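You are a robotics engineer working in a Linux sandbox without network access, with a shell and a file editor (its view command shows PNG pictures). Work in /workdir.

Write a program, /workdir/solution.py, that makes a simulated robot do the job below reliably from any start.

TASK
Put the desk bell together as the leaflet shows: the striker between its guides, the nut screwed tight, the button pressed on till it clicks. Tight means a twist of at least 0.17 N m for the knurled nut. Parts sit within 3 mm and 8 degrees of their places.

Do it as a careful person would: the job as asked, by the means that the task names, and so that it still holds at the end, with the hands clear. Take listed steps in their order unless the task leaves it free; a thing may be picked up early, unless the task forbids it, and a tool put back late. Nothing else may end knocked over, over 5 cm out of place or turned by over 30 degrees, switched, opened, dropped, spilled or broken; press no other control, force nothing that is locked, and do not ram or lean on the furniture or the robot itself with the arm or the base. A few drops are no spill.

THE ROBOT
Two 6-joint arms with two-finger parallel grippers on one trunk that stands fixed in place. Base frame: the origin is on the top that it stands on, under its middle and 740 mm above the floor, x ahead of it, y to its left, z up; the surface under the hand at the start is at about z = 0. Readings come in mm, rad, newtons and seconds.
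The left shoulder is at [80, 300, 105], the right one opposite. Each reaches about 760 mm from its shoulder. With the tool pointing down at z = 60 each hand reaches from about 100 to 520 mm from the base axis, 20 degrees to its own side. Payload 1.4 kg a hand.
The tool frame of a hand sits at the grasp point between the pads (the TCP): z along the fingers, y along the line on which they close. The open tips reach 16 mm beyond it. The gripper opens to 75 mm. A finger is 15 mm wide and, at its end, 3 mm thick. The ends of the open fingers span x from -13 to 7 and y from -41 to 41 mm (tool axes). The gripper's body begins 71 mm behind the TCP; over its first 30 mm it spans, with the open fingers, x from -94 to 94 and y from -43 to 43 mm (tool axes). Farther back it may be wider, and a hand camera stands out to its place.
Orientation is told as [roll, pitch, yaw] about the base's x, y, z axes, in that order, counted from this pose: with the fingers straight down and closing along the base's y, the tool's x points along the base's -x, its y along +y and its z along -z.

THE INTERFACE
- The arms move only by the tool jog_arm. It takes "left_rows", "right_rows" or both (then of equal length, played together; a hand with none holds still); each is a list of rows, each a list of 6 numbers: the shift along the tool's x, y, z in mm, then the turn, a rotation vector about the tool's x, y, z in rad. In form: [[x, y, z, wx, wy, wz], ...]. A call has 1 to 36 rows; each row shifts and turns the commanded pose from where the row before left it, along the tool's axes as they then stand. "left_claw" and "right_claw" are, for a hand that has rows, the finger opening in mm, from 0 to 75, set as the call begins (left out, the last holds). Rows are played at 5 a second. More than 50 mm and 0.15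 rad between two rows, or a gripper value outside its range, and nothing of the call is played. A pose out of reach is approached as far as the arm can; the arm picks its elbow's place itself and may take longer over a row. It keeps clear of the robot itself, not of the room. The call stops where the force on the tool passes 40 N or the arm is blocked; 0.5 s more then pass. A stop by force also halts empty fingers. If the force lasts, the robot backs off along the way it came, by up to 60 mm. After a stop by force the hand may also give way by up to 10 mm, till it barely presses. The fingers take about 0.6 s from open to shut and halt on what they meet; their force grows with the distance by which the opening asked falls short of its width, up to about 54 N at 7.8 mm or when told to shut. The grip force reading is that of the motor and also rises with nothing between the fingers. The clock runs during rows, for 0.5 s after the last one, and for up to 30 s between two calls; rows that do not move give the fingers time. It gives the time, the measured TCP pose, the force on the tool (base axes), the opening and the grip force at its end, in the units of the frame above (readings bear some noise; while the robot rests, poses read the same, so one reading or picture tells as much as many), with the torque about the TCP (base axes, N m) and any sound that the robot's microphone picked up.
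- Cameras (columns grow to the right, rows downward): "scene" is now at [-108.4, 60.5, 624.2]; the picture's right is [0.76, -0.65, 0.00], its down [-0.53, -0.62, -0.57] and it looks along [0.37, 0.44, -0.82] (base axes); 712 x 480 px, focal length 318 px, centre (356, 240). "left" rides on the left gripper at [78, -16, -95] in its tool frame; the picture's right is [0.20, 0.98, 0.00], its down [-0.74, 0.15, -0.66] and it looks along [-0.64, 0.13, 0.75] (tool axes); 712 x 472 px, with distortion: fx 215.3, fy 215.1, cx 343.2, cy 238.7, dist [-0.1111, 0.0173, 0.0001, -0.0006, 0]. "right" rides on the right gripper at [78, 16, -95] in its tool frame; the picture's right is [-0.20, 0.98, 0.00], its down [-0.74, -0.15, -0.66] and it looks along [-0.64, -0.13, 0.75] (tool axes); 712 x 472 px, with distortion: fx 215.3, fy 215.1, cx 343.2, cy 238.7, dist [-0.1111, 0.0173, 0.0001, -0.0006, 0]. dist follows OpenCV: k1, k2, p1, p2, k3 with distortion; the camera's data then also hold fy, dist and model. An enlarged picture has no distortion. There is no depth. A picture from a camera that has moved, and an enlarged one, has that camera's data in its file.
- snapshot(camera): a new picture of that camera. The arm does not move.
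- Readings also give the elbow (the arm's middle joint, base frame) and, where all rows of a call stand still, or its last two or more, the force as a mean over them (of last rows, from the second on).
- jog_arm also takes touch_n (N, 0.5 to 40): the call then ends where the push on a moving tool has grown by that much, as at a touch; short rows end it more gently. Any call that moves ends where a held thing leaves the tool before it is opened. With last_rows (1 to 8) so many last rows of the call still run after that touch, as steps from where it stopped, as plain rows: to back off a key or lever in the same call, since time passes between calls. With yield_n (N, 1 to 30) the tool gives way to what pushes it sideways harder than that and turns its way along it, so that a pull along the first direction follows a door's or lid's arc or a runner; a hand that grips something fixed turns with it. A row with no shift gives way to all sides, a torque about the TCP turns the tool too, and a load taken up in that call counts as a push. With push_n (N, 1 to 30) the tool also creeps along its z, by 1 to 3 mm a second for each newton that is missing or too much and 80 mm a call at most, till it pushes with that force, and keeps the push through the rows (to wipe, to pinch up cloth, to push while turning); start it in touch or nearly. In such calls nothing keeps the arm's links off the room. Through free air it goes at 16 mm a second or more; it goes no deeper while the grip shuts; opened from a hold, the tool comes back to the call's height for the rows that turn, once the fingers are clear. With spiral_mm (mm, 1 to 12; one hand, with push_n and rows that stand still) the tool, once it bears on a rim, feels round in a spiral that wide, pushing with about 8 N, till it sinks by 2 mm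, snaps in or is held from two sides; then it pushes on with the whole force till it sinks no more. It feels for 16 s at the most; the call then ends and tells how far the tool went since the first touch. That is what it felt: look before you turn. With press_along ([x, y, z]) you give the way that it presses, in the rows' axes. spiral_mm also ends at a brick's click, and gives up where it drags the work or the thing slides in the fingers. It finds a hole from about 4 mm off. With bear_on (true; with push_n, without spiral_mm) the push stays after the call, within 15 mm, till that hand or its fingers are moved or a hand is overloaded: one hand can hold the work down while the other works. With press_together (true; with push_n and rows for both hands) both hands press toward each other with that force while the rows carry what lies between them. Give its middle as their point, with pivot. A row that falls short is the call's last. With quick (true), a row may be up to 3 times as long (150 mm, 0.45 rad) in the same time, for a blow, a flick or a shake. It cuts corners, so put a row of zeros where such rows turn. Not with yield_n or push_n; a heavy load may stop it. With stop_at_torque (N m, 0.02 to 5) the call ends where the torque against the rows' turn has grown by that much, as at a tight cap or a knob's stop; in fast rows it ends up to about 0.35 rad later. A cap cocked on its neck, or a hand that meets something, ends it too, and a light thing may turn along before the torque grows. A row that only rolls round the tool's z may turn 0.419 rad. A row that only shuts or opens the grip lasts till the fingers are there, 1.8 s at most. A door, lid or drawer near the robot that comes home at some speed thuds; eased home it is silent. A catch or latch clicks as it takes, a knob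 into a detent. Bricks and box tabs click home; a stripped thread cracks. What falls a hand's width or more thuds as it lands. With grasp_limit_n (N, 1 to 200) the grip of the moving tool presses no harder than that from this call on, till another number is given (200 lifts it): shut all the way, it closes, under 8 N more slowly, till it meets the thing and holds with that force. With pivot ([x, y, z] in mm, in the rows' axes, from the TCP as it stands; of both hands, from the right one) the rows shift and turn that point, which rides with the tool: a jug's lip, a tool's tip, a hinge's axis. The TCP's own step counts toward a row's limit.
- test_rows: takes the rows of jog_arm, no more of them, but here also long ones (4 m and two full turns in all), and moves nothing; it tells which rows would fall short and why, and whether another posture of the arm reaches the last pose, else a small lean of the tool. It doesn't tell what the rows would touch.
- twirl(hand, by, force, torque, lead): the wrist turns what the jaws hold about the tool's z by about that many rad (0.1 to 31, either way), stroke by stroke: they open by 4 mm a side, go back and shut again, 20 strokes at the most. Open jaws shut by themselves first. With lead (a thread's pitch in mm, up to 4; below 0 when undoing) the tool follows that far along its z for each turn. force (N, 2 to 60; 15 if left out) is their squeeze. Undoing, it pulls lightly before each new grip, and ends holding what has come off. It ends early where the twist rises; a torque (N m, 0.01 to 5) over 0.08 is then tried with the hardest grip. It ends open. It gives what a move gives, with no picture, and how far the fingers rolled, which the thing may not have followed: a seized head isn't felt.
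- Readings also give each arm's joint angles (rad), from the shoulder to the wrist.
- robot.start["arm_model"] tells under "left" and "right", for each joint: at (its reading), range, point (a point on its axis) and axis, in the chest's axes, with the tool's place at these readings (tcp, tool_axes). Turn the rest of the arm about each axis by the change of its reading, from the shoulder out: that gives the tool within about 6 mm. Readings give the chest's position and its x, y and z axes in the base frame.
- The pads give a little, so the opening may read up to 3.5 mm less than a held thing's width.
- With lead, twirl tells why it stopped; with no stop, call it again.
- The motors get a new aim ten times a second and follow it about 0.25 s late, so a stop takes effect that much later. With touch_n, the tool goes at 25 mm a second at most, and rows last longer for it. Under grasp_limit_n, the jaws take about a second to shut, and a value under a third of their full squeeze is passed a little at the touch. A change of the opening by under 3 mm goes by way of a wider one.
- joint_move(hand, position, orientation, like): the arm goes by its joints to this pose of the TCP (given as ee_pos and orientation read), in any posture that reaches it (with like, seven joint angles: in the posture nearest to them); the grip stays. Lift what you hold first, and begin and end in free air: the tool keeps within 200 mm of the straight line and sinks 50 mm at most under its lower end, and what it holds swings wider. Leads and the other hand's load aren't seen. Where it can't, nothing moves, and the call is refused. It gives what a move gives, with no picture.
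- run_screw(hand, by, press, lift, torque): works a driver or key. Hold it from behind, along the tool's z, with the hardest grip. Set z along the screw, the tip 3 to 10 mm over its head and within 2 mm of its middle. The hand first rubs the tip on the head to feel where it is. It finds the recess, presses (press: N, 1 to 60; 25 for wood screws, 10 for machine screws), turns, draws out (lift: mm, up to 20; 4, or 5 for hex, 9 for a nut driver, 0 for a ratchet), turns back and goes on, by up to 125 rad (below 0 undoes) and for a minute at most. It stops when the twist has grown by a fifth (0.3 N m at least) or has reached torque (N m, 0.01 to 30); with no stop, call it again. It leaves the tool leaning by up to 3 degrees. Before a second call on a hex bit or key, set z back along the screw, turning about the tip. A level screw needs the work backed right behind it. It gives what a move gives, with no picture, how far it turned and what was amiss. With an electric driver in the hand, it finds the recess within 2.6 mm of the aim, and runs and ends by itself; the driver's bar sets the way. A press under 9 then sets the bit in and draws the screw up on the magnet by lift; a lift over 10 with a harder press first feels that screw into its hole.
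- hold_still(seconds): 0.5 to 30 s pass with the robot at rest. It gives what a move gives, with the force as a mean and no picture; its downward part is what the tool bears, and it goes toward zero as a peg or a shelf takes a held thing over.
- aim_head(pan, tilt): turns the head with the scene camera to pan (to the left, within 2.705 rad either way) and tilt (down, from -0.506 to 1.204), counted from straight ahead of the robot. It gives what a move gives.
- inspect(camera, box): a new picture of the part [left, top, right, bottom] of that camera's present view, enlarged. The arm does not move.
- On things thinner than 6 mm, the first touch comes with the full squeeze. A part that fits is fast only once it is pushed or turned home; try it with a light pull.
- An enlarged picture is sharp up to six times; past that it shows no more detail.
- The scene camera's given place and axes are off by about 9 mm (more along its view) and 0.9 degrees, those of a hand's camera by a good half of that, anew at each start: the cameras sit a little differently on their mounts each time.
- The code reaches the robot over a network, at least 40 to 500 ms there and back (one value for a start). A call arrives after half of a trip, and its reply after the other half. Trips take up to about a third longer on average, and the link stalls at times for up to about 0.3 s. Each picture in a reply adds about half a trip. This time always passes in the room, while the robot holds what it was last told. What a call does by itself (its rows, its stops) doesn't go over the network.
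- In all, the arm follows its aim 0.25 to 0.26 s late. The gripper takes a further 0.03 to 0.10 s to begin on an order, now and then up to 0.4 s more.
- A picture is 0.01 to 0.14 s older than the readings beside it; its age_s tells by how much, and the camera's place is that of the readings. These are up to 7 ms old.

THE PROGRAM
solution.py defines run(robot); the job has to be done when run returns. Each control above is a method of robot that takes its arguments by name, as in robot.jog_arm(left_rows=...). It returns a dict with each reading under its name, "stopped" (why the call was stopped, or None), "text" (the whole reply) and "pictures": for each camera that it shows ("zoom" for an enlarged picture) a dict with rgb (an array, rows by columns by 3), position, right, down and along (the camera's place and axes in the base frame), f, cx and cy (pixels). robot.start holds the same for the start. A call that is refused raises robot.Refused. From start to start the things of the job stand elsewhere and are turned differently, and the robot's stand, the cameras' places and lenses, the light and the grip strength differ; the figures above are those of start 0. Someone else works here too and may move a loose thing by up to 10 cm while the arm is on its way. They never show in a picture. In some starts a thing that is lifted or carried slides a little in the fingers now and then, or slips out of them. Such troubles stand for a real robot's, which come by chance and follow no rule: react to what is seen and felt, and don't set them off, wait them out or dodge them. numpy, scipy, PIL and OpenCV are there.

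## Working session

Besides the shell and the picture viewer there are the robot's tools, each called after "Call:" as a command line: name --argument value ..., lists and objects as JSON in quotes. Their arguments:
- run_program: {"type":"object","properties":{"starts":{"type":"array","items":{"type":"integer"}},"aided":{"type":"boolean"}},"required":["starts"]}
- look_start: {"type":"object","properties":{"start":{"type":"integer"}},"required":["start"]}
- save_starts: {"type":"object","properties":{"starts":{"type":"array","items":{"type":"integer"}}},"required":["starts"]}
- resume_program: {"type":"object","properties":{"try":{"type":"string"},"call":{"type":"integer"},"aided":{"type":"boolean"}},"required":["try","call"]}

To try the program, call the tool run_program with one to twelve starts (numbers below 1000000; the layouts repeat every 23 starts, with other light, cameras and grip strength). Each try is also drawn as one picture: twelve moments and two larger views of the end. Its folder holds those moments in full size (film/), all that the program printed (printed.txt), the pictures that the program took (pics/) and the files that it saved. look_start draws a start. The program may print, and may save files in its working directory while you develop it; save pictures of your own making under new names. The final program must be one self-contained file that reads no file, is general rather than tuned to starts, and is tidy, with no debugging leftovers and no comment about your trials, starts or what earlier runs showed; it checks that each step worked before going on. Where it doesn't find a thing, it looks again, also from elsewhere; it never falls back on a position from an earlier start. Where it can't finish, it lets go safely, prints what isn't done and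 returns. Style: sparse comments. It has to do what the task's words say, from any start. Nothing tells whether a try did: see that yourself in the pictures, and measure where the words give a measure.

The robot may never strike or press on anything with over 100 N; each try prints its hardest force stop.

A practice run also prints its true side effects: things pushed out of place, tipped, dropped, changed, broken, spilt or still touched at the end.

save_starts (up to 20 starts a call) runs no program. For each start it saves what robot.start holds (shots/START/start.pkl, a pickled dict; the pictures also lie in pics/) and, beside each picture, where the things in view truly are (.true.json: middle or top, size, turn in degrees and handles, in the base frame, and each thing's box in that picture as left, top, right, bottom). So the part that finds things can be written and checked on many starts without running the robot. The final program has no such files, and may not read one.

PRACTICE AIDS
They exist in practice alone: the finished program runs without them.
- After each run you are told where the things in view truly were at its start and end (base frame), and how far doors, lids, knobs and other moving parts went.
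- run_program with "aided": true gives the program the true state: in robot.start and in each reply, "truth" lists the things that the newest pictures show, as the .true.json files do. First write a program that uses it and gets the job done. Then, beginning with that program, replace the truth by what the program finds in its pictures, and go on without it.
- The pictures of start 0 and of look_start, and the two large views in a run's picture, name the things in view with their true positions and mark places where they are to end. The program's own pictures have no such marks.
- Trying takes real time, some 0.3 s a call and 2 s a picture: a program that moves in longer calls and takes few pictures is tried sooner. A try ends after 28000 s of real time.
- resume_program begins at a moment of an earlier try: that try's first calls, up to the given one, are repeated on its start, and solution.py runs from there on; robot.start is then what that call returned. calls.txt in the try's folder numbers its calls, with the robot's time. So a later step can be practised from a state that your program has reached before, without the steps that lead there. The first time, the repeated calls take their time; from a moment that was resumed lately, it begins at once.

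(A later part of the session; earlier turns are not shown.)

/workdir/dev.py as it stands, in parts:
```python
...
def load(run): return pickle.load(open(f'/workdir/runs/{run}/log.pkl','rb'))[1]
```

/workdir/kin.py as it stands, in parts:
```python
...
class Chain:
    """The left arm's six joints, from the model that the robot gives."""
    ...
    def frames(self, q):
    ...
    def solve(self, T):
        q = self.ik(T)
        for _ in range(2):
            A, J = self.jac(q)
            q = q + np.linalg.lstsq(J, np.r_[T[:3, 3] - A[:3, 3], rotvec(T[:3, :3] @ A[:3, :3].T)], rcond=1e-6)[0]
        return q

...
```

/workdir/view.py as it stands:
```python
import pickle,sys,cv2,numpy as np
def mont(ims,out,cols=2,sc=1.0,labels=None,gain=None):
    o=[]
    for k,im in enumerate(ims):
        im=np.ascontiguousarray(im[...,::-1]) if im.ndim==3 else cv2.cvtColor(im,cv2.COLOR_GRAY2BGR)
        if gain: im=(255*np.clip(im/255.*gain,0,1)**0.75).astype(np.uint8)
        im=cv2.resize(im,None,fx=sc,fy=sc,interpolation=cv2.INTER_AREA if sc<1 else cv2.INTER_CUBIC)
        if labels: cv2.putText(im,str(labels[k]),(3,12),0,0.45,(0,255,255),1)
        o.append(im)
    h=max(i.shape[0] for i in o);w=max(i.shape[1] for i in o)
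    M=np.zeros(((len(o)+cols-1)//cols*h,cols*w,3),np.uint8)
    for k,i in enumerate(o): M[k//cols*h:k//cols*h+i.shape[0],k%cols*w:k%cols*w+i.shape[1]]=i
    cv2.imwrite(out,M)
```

View /workdir/tmp/m14.png

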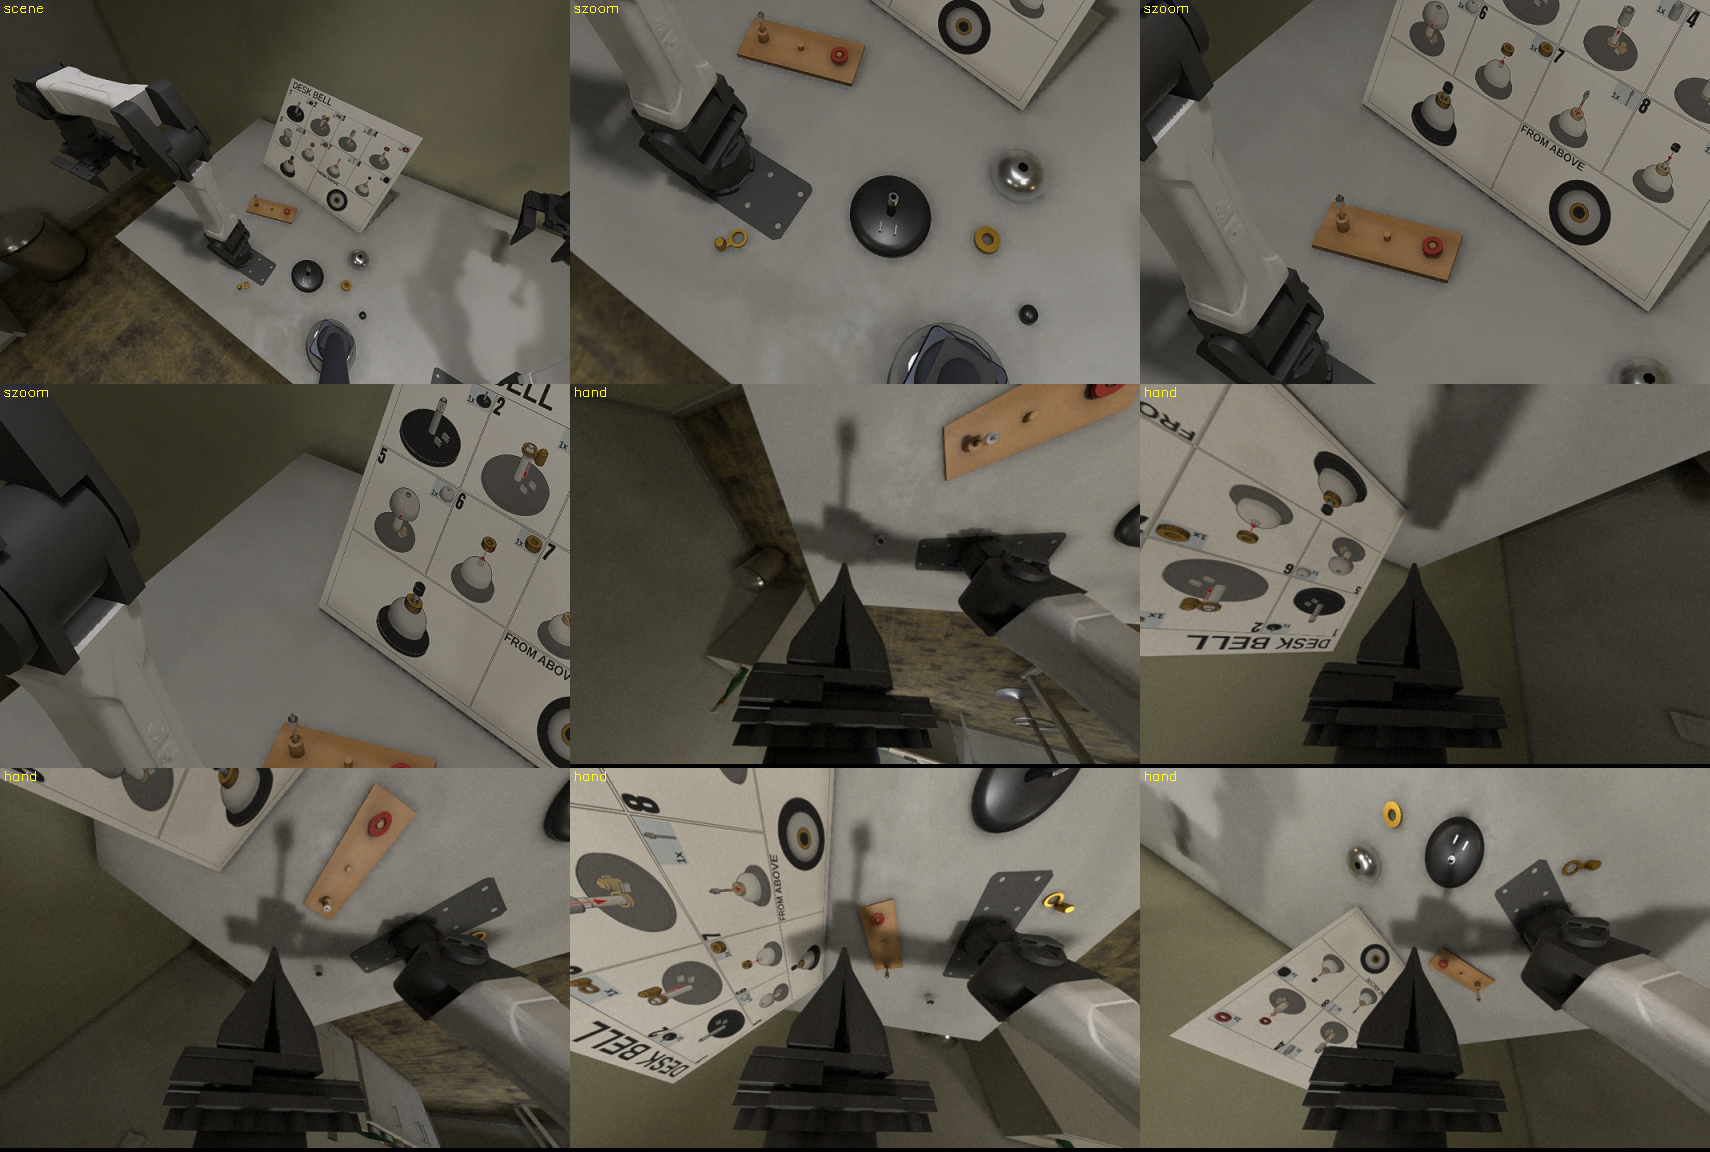

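View /workdir/tmp/m19.png

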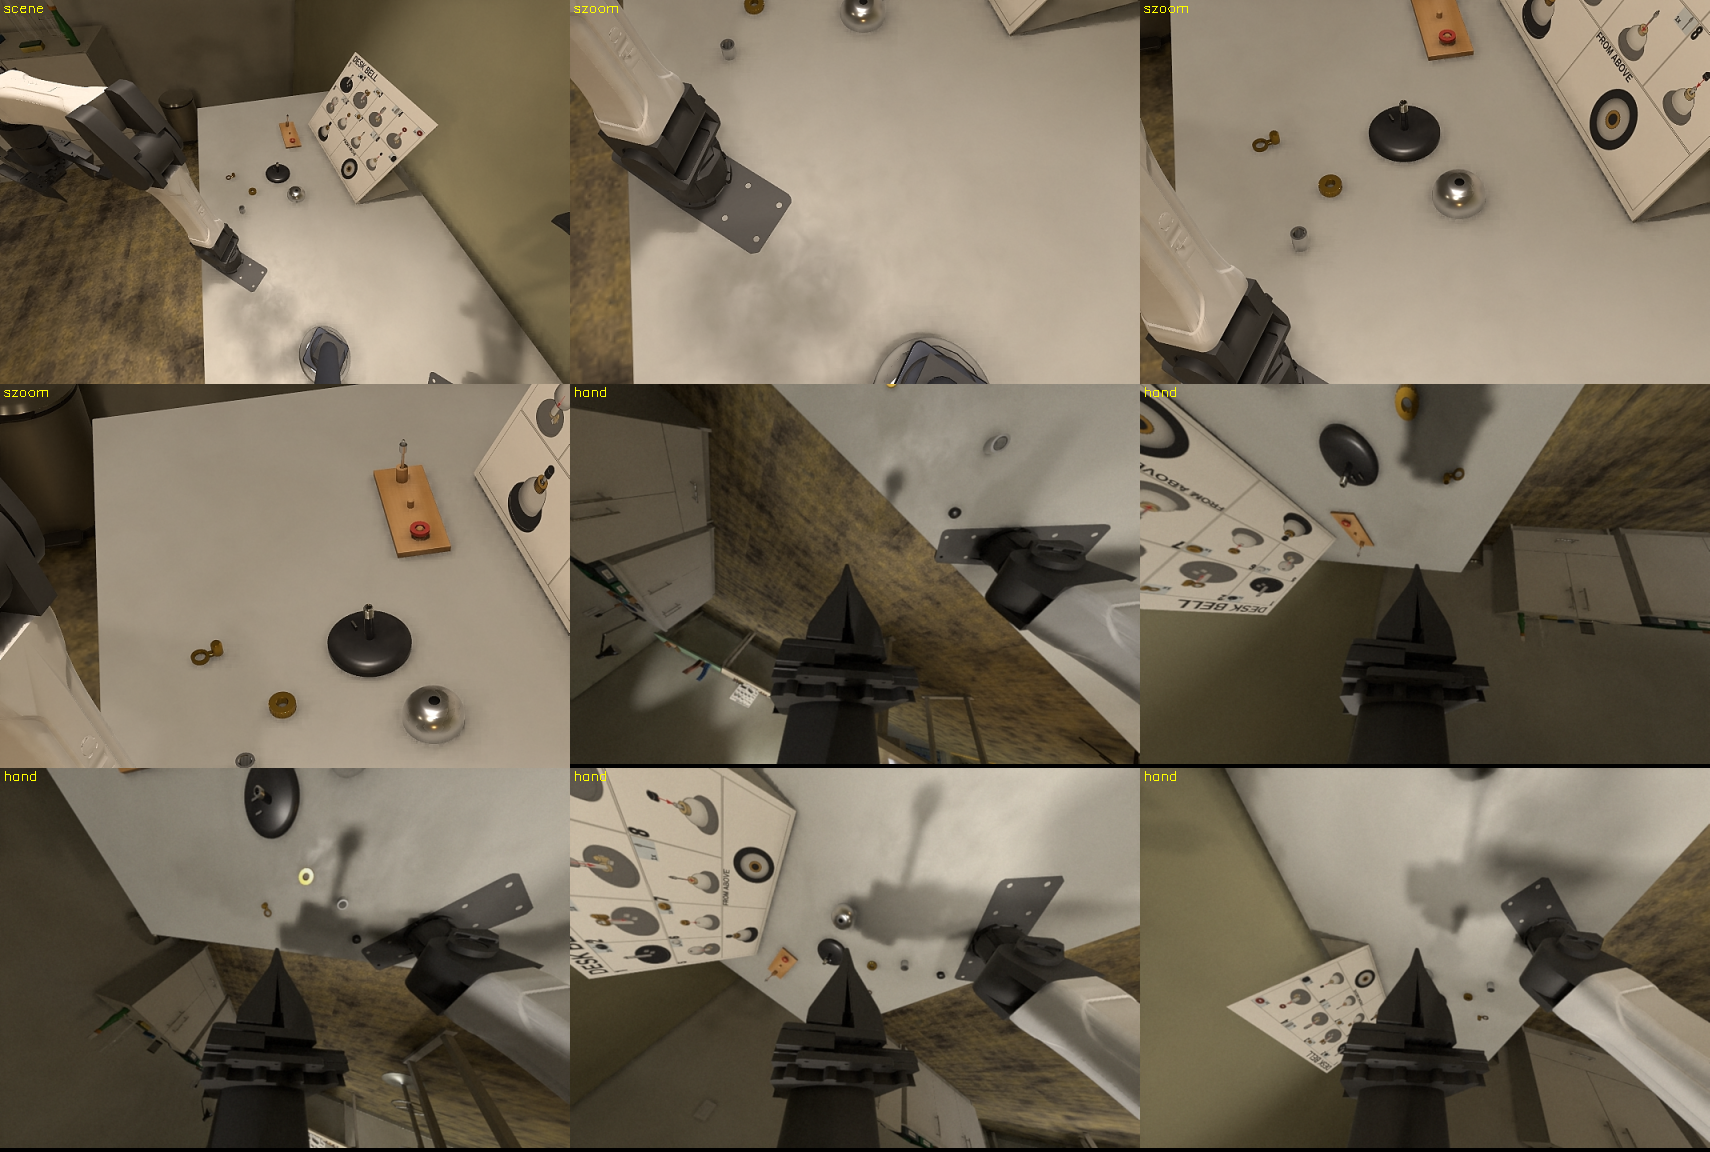

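```bash
cd /workdir && ls runs && cat > tmp/fr.py <<'E'
import sys; sys.path.insert(0,'/workdir')
from dev import *
import glob
def grav(ch,q):
    T,ax,pt=ch.frames(q)
    hand=(T@[-35,0,-110,1])[:3]
    m=[(1,(pt[1]+pt[2])/2,1.4),(2,(pt[2]+pt[3])/2,1.0),(3,pt[4],0.45),(4,pt[5],0.4),(5,hand,0.8)]
    return np.array([sum(np.cross(c-pt[j],[0,0,-9.81*w])@ax[j]/1000 for l,c,w in m if l>=j) for j in range(6)])
ch=Chain(pickle.load(open('shots/0/start.pkl','rb')))
print(ch.lo,ch.hi,ch.points,ch.shoulder,ch.upper,ch.fore,ch.neck,ch.wrist)
for f in sorted(glob.glob('runs/*/log.pkl')):
    L=pickle.load(open(f,'rb'))
    log=L[0] if isinstance(L,tuple) else L
    try:
        QC=np.array([l[0] for l in log]);Q=np.array([l[1] for l in log])
        G=np.array([grav(ch,q) for q in Q])
    except Exception as e: print(f,e); continue
    print(f,len(Q))
    d=np.diff(Q,axis=0); e=(QC-Q)[1:]*1000; G=G[1:]
    for j in range(6):
        m=np.abs(d[:,j])>0.025
        if m.sum()<8: continue
        s=np.sign(d[m,j]); A=np.c_[np.ones(m.sum()),G[m,j],s,s*np.abs(G[m,j])]
        x=np.linalg.solve(A.T@A+np.diag([0,.1,0,.1]),A.T@e[m,j]); r=e[m,j]-A@x
        print('  J',j+1,m.sum(),x,'rms',r.std().round(2),'mad',np.median(np.abs(r)).round(2),'G',G[m,j].min().round(1),G[m,j].max().round(1))
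E
python tmp/fr.py; head -30 runs/011_start14/calls.txt
```

```text
002_start1
004_start0
005_start0
006_start0
006_start2
007_start0
008_start0
008_start23
009_start0
009_start23
010_start0
011_start14
011_start19
[-2.58 -1.54  0.03 -1.54  0.03 -2.06] [3.02 2.06 3.05 1.54 3.11 2.06] [[ 59.8 300.1  64. ]
 [ 79.8 299.9 104.9]
 [191.9 298.6 343.9]
 [442.9 295.9 369.4]
 [482.6 295.5 295.6]
 [443.3 295.2 260.1]] (20.0009899678344+104.9j) (-0.00048621995820496977+263.9869199759372j) (245.06497440147953+60.01412049959197j) (-0.03207193942085951-73.95910986280984j) [ -43.98   -0.04 -166.32]
runs/006_start0/log.pkl ufunc 'subtract' did not contain a loop with signature matching types (dtype('<U1'), dtype('float64')) -> None
runs/006_start2/log.pkl ufunc 'subtract' did not contain a loop with signature matching types (dtype('<U1'), dtype('float64')) -> None
runs/007_start0/log.pkl 45
  J 1 17 [-6.38  0.    8.89  0.  ] rms 21.78 mad 7.83 G 0.0 0.0
  J 2 33 [-7.78  0.3  14.96  1.32] rms 9.52 mad 4.23 G 1.0 12.6
  J 3 41 [ 32.16  -5.63 -45.47  11.29] rms 13.33 mad 3.74 G 5.1 6.7
  J 4 34 [ 0.97  2.2  26.23  5.33] rms 4.69 mad 2.69 G 0.1 1.3
  J 5 8 [ 0.87  3.61 21.72  3.23] rms 3.22 mad 2.98 G -0.1 0.0
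  J 6 15 [-1.92 -0.02 18.73 -0.08] rms 6.92 mad 3.81 G -0.0 0.0
runs/009_start0/log.pkl 63
  J 1 42 [1.58 0.   8.54 0.  ] rms 2.91 mad 1.28 G 0.0 0.0
  J 2 50 [ 0.7  -0.49 10.32  1.9 ] rms 3.39 mad 2.66 G 0.7 9.0
  J 3 55 [-8.53  0.82 13.95  1.01] rms 3.46 mad 2.45 G 5.4 6.7
  J 4 49 [-0.19 -0.75 18.79  9.  ] rms 3.79 mad 2.63 G 0.1 1.4
  J 5 44 [ 1.12  0.9  19.29  0.49] rms 1.95 mad 1.68 G -0.2 0.2
  J 6 46 [ 0.39 -4.15 15.56  2.25] rms 3.48 mad 2.14 G -0.0 0.0
runs/009_start23/log.pkl 63
  J 1 43 [3.25 0.   9.62 0.  ] rms 4.2 mad 1.8 G 0.0 0.0
  J 2 50 [-0.6  -0.39  9.09  2.16] rms 3.02 mad 1.74 G 0.7 8.9
  J 3 55 [ 1.92 -0.92  1.85  3.05] rms 3.86 mad 2.43 G 5.4 6.7
  J 4 50 [-1.14 -1.77 18.37  8.81] rms 3.7 mad 2.06 G 0.1 1.4
  J 5 43 [ 2.5  -5.64 19.14  4.84] rms 3.02 mad 1.68 G -0.2 0.2
  J 6 45 [ 3.52  1.2  16.86  2.69] rms 4.26 mad 2.27 G -0.0 0.0
runs/010_start0/log.pkl 174
runs/011_start14/log.pkl 8
runs/011_start19/log.pkl 8
1 2.0 s jog_arm
2 8.7 s jog_arm
3 10.8 s jog_arm
4 12.2 s aim_head
5 12.4 s snapshot
6 12.6 s inspect
7 12.8 s inspect
8 13.1 s inspect
9 18.5 s jog_arm
10 18.6 s inspect
11 25.8 s jog_arm
12 26.0 s inspect
13 31.4 s jog_arm
14 31.5 s inspect
15 35.1 s jog_arm
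16 35.3 s inspect
17 38.2 s jog_arm
18 38.4 s inspect
```

```bash
cd /workdir && ls runs/011_start14 runs/011_start14/pics && cat runs/011_start14/pics/*010*.json; python - <<'E'
import pickle,json
s=pickle.load(open('shots/0/start.pkl','rb'))
print({k:v for k,v in s['pictures']['left'].items() if k!='rgb'})
print(s.keys())
print(json.load(open('shots/0/pics/000_scene.true.json')))
s=pickle.load(open('shots/5/start.pkl','rb'))
print({k:v for k,v in s['pictures']['left'].items() if k!='rgb'})
log,shots=pickle.load(open('runs/011_start14/log.pkl','rb'))
print(log[0][2]['text'])
E
df -h /workdir | tail -1; du -sh runs
```

```text
runs/011_start14:
calls.txt
film
film.png
log.pkl
pics
printed.txt
solution.py

runs/011_start14/pics:
000_left.json
000_left.png
000_right.json
000_right.png
000_scene.json
000_scene.png
006_scene.json
006_scene.png
007_zoom.json
007_zoom.png
008_zoom.json
008_zoom.png
009_zoom.json
009_zoom.png
012_zoom.json
012_zoom.png
015_zoom.json
015_zoom.png
018_zoom.json
018_zoom.png
020_zoom.json
020_zoom.png
023_zoom.json
023_zoom.png
{'position': array([321.8, 278.2, 224.2]), 'right': array([-0.2062,  0.9782, -0.0221]), 'down': array([0.7357, 0.1698, 0.6557]), 'along': array([ 0.6452,  0.119 , -0.7547]), 'f': 215.3, 'cx': 343.2, 'cy': 238.7, 'fy': 215.1, 'dist': array([-1.111e-01,  1.730e-02,  1.000e-04, -6.000e-04,  0.000e+00]), 'model': 'radial', 'age_s': 0.035}
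dict_keys(['stopped', 'text', 'time', 'left_ee_pos', 'left_orientation', 'left_wrist_force', 'left_ft_torque', 'left_grip_width', 'left_gripper_force', 'left_joint angles', 'left_elbow', 'right_ee_pos', 'right_orientation', 'right_wrist_force', 'right_ft_torque', 'right_grip_width', 'right_gripper_force', 'right_joint angles', 'right_elbow', 'chest position', 'chest axes', 'head pan, tilt', 'pictures', 'arm_model'])
{'time_s': 0.0, 'things': [{'name': 'bell foot', 'centre': [376.0, 316.0, 28.0], 'size': [84.0, 84.0, 55.0], 'yaw': -31.0, 'tilt': 0, 'foot_top_z': [0.0, 55.0], 'box': [417, 197, 451, 226]}, {'name': 'bell striker', 'centre': [333.0, 417.0, 8.0], 'size': [33.0, 17.0, 15.0], 'yaw': 178.0, 'tilt': 0, 'foot_top_z': [0.0, 15.0]}, {'name': 'bell spacer', 'centre': [422.0, 439.0, 11.0], 'size': [17.0, 16.0, 22.0], 'yaw': 176.0, 'tilt': 0, 'foot_top_z': [0.0, 22.0]}, {'name': 'fibre washer', 'centre': [515.0, 464.0, 16.0], 'size': [22.0, 21.0, 4.0], 'yaw': -131.0, 'tilt': 0, 'foot_top_z': [14.0, 18.0]}, {'name': 'bell gong', 'centre': [199.0, 180.0, 14.0], 'size': [58.0, 58.0, 28.0], 'yaw': 120.0, 'tilt': 0, 'foot_top_z': [0.0, 28.0], 'box': [414, 278, 442, 306]}, {'name': 'bell plunger', 'centre': [581.0, 539.0, 36.0], 'size': [9.0, 9.0, 55.0], 'yaw': -131.0, 'tilt': 2, 'foot_top_z': [8.0, 63.0]}, {'name': 'knurled nut', 'centre': [257.0, 392.0, 5.0], 'size': [25.0, 24.0, 10.0], 'yaw': -163.0, 'tilt': 0, 'foot_top_z': [0.0, 10.0]}, {'name': 'bell button', 'centre': [155.0, 297.0, 6.0], 'size': [16.0, 16.0, 12.0], 'yaw': 129.0, 'tilt': 0, 'foot_top_z': [0.0, 12.0], 'box': [372, 263, 379, 272]}, {'name': 'bell leaflet', 'centre': [563.0, 111.0, 133.0], 'size': [420.0, 193.0, 265.0], 'yaw': -135.0, 'tilt': 0, 'foot_top_z': [0.0, 265.0], 'box': [496, 72, 712, 305]}, {'name':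 'bell parts board', 'centre': [548.0, 502.0, 13.0], 'size': [150.0, 60.0, 26.0], 'yaw': -131.0, 'tilt': 0, 'foot_top_z': [0.0, 26.0], 'box': [429, 155, 439, 164]}]}
{'position': array([ 80.7, 520.3, 234.6]), 'right': array([-0.2213,  0.9751, -0.012 ]), 'down': array([0.7456, 0.1772, 0.6424]), 'along': array([ 0.6286,  0.1333, -0.7663]), 'f': 215.3, 'cx': 343.2, 'cy': 238.7, 'fy': 215.1, 'dist': array([-1.111e-01,  1.730e-02,  1.000e-04, -6.000e-04,  0.000e+00]), 'model': 'radial', 'age_s': 0.027}
time: 2.0
left_ee_pos: [287.6, 297.6, 203.2]
left_orientation: [0.002, -0.354, -0.009]
left_wrist_force: [-0.5, 0.0, -3.2]
left_ft_torque: [-0.1, -0.1, 0.0]
left_grip_width: 75.1
left_gripper_force: 0.1
left_joint angles: [0.01, -0.276, 0.0, 1.745, 1.319, 1.573, 0.002]
left_elbow: [7.9, 300.9, 359.0]
right_ee_pos: [398.7, -292.1, 125.5]
right_orientation: [0.019, 0.007, -0.009]
right_wrist_force: [0.1, 0.8, 0.5]
right_ft_torque: [0.01, 0.0, 0.02]
right_grip_width: 75.1
right_gripper_force: 0.0
right_joint angles: [0.01, 0.442, 0.0, 1.281, 1.424, 1.552, 0.019]
right_elbow: [192.9, -299.0, 343.9]
left joints allow a turn about the tool's z of: [2.269, -2.269]
chest position: [-0.1, 0.0, 105.0]
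chest axes: [[1.0, 0.0, 0.0], [0.0, 1.0, 0.0], [0.0, 0.0, 1.0]]
head pan, tilt: [0.616, 1.18]
/dev/vda        252G  2.0G   80G   3% /
451M	runscat: 'runs/011_start14/pics/*010*.json': No such file or directory
```

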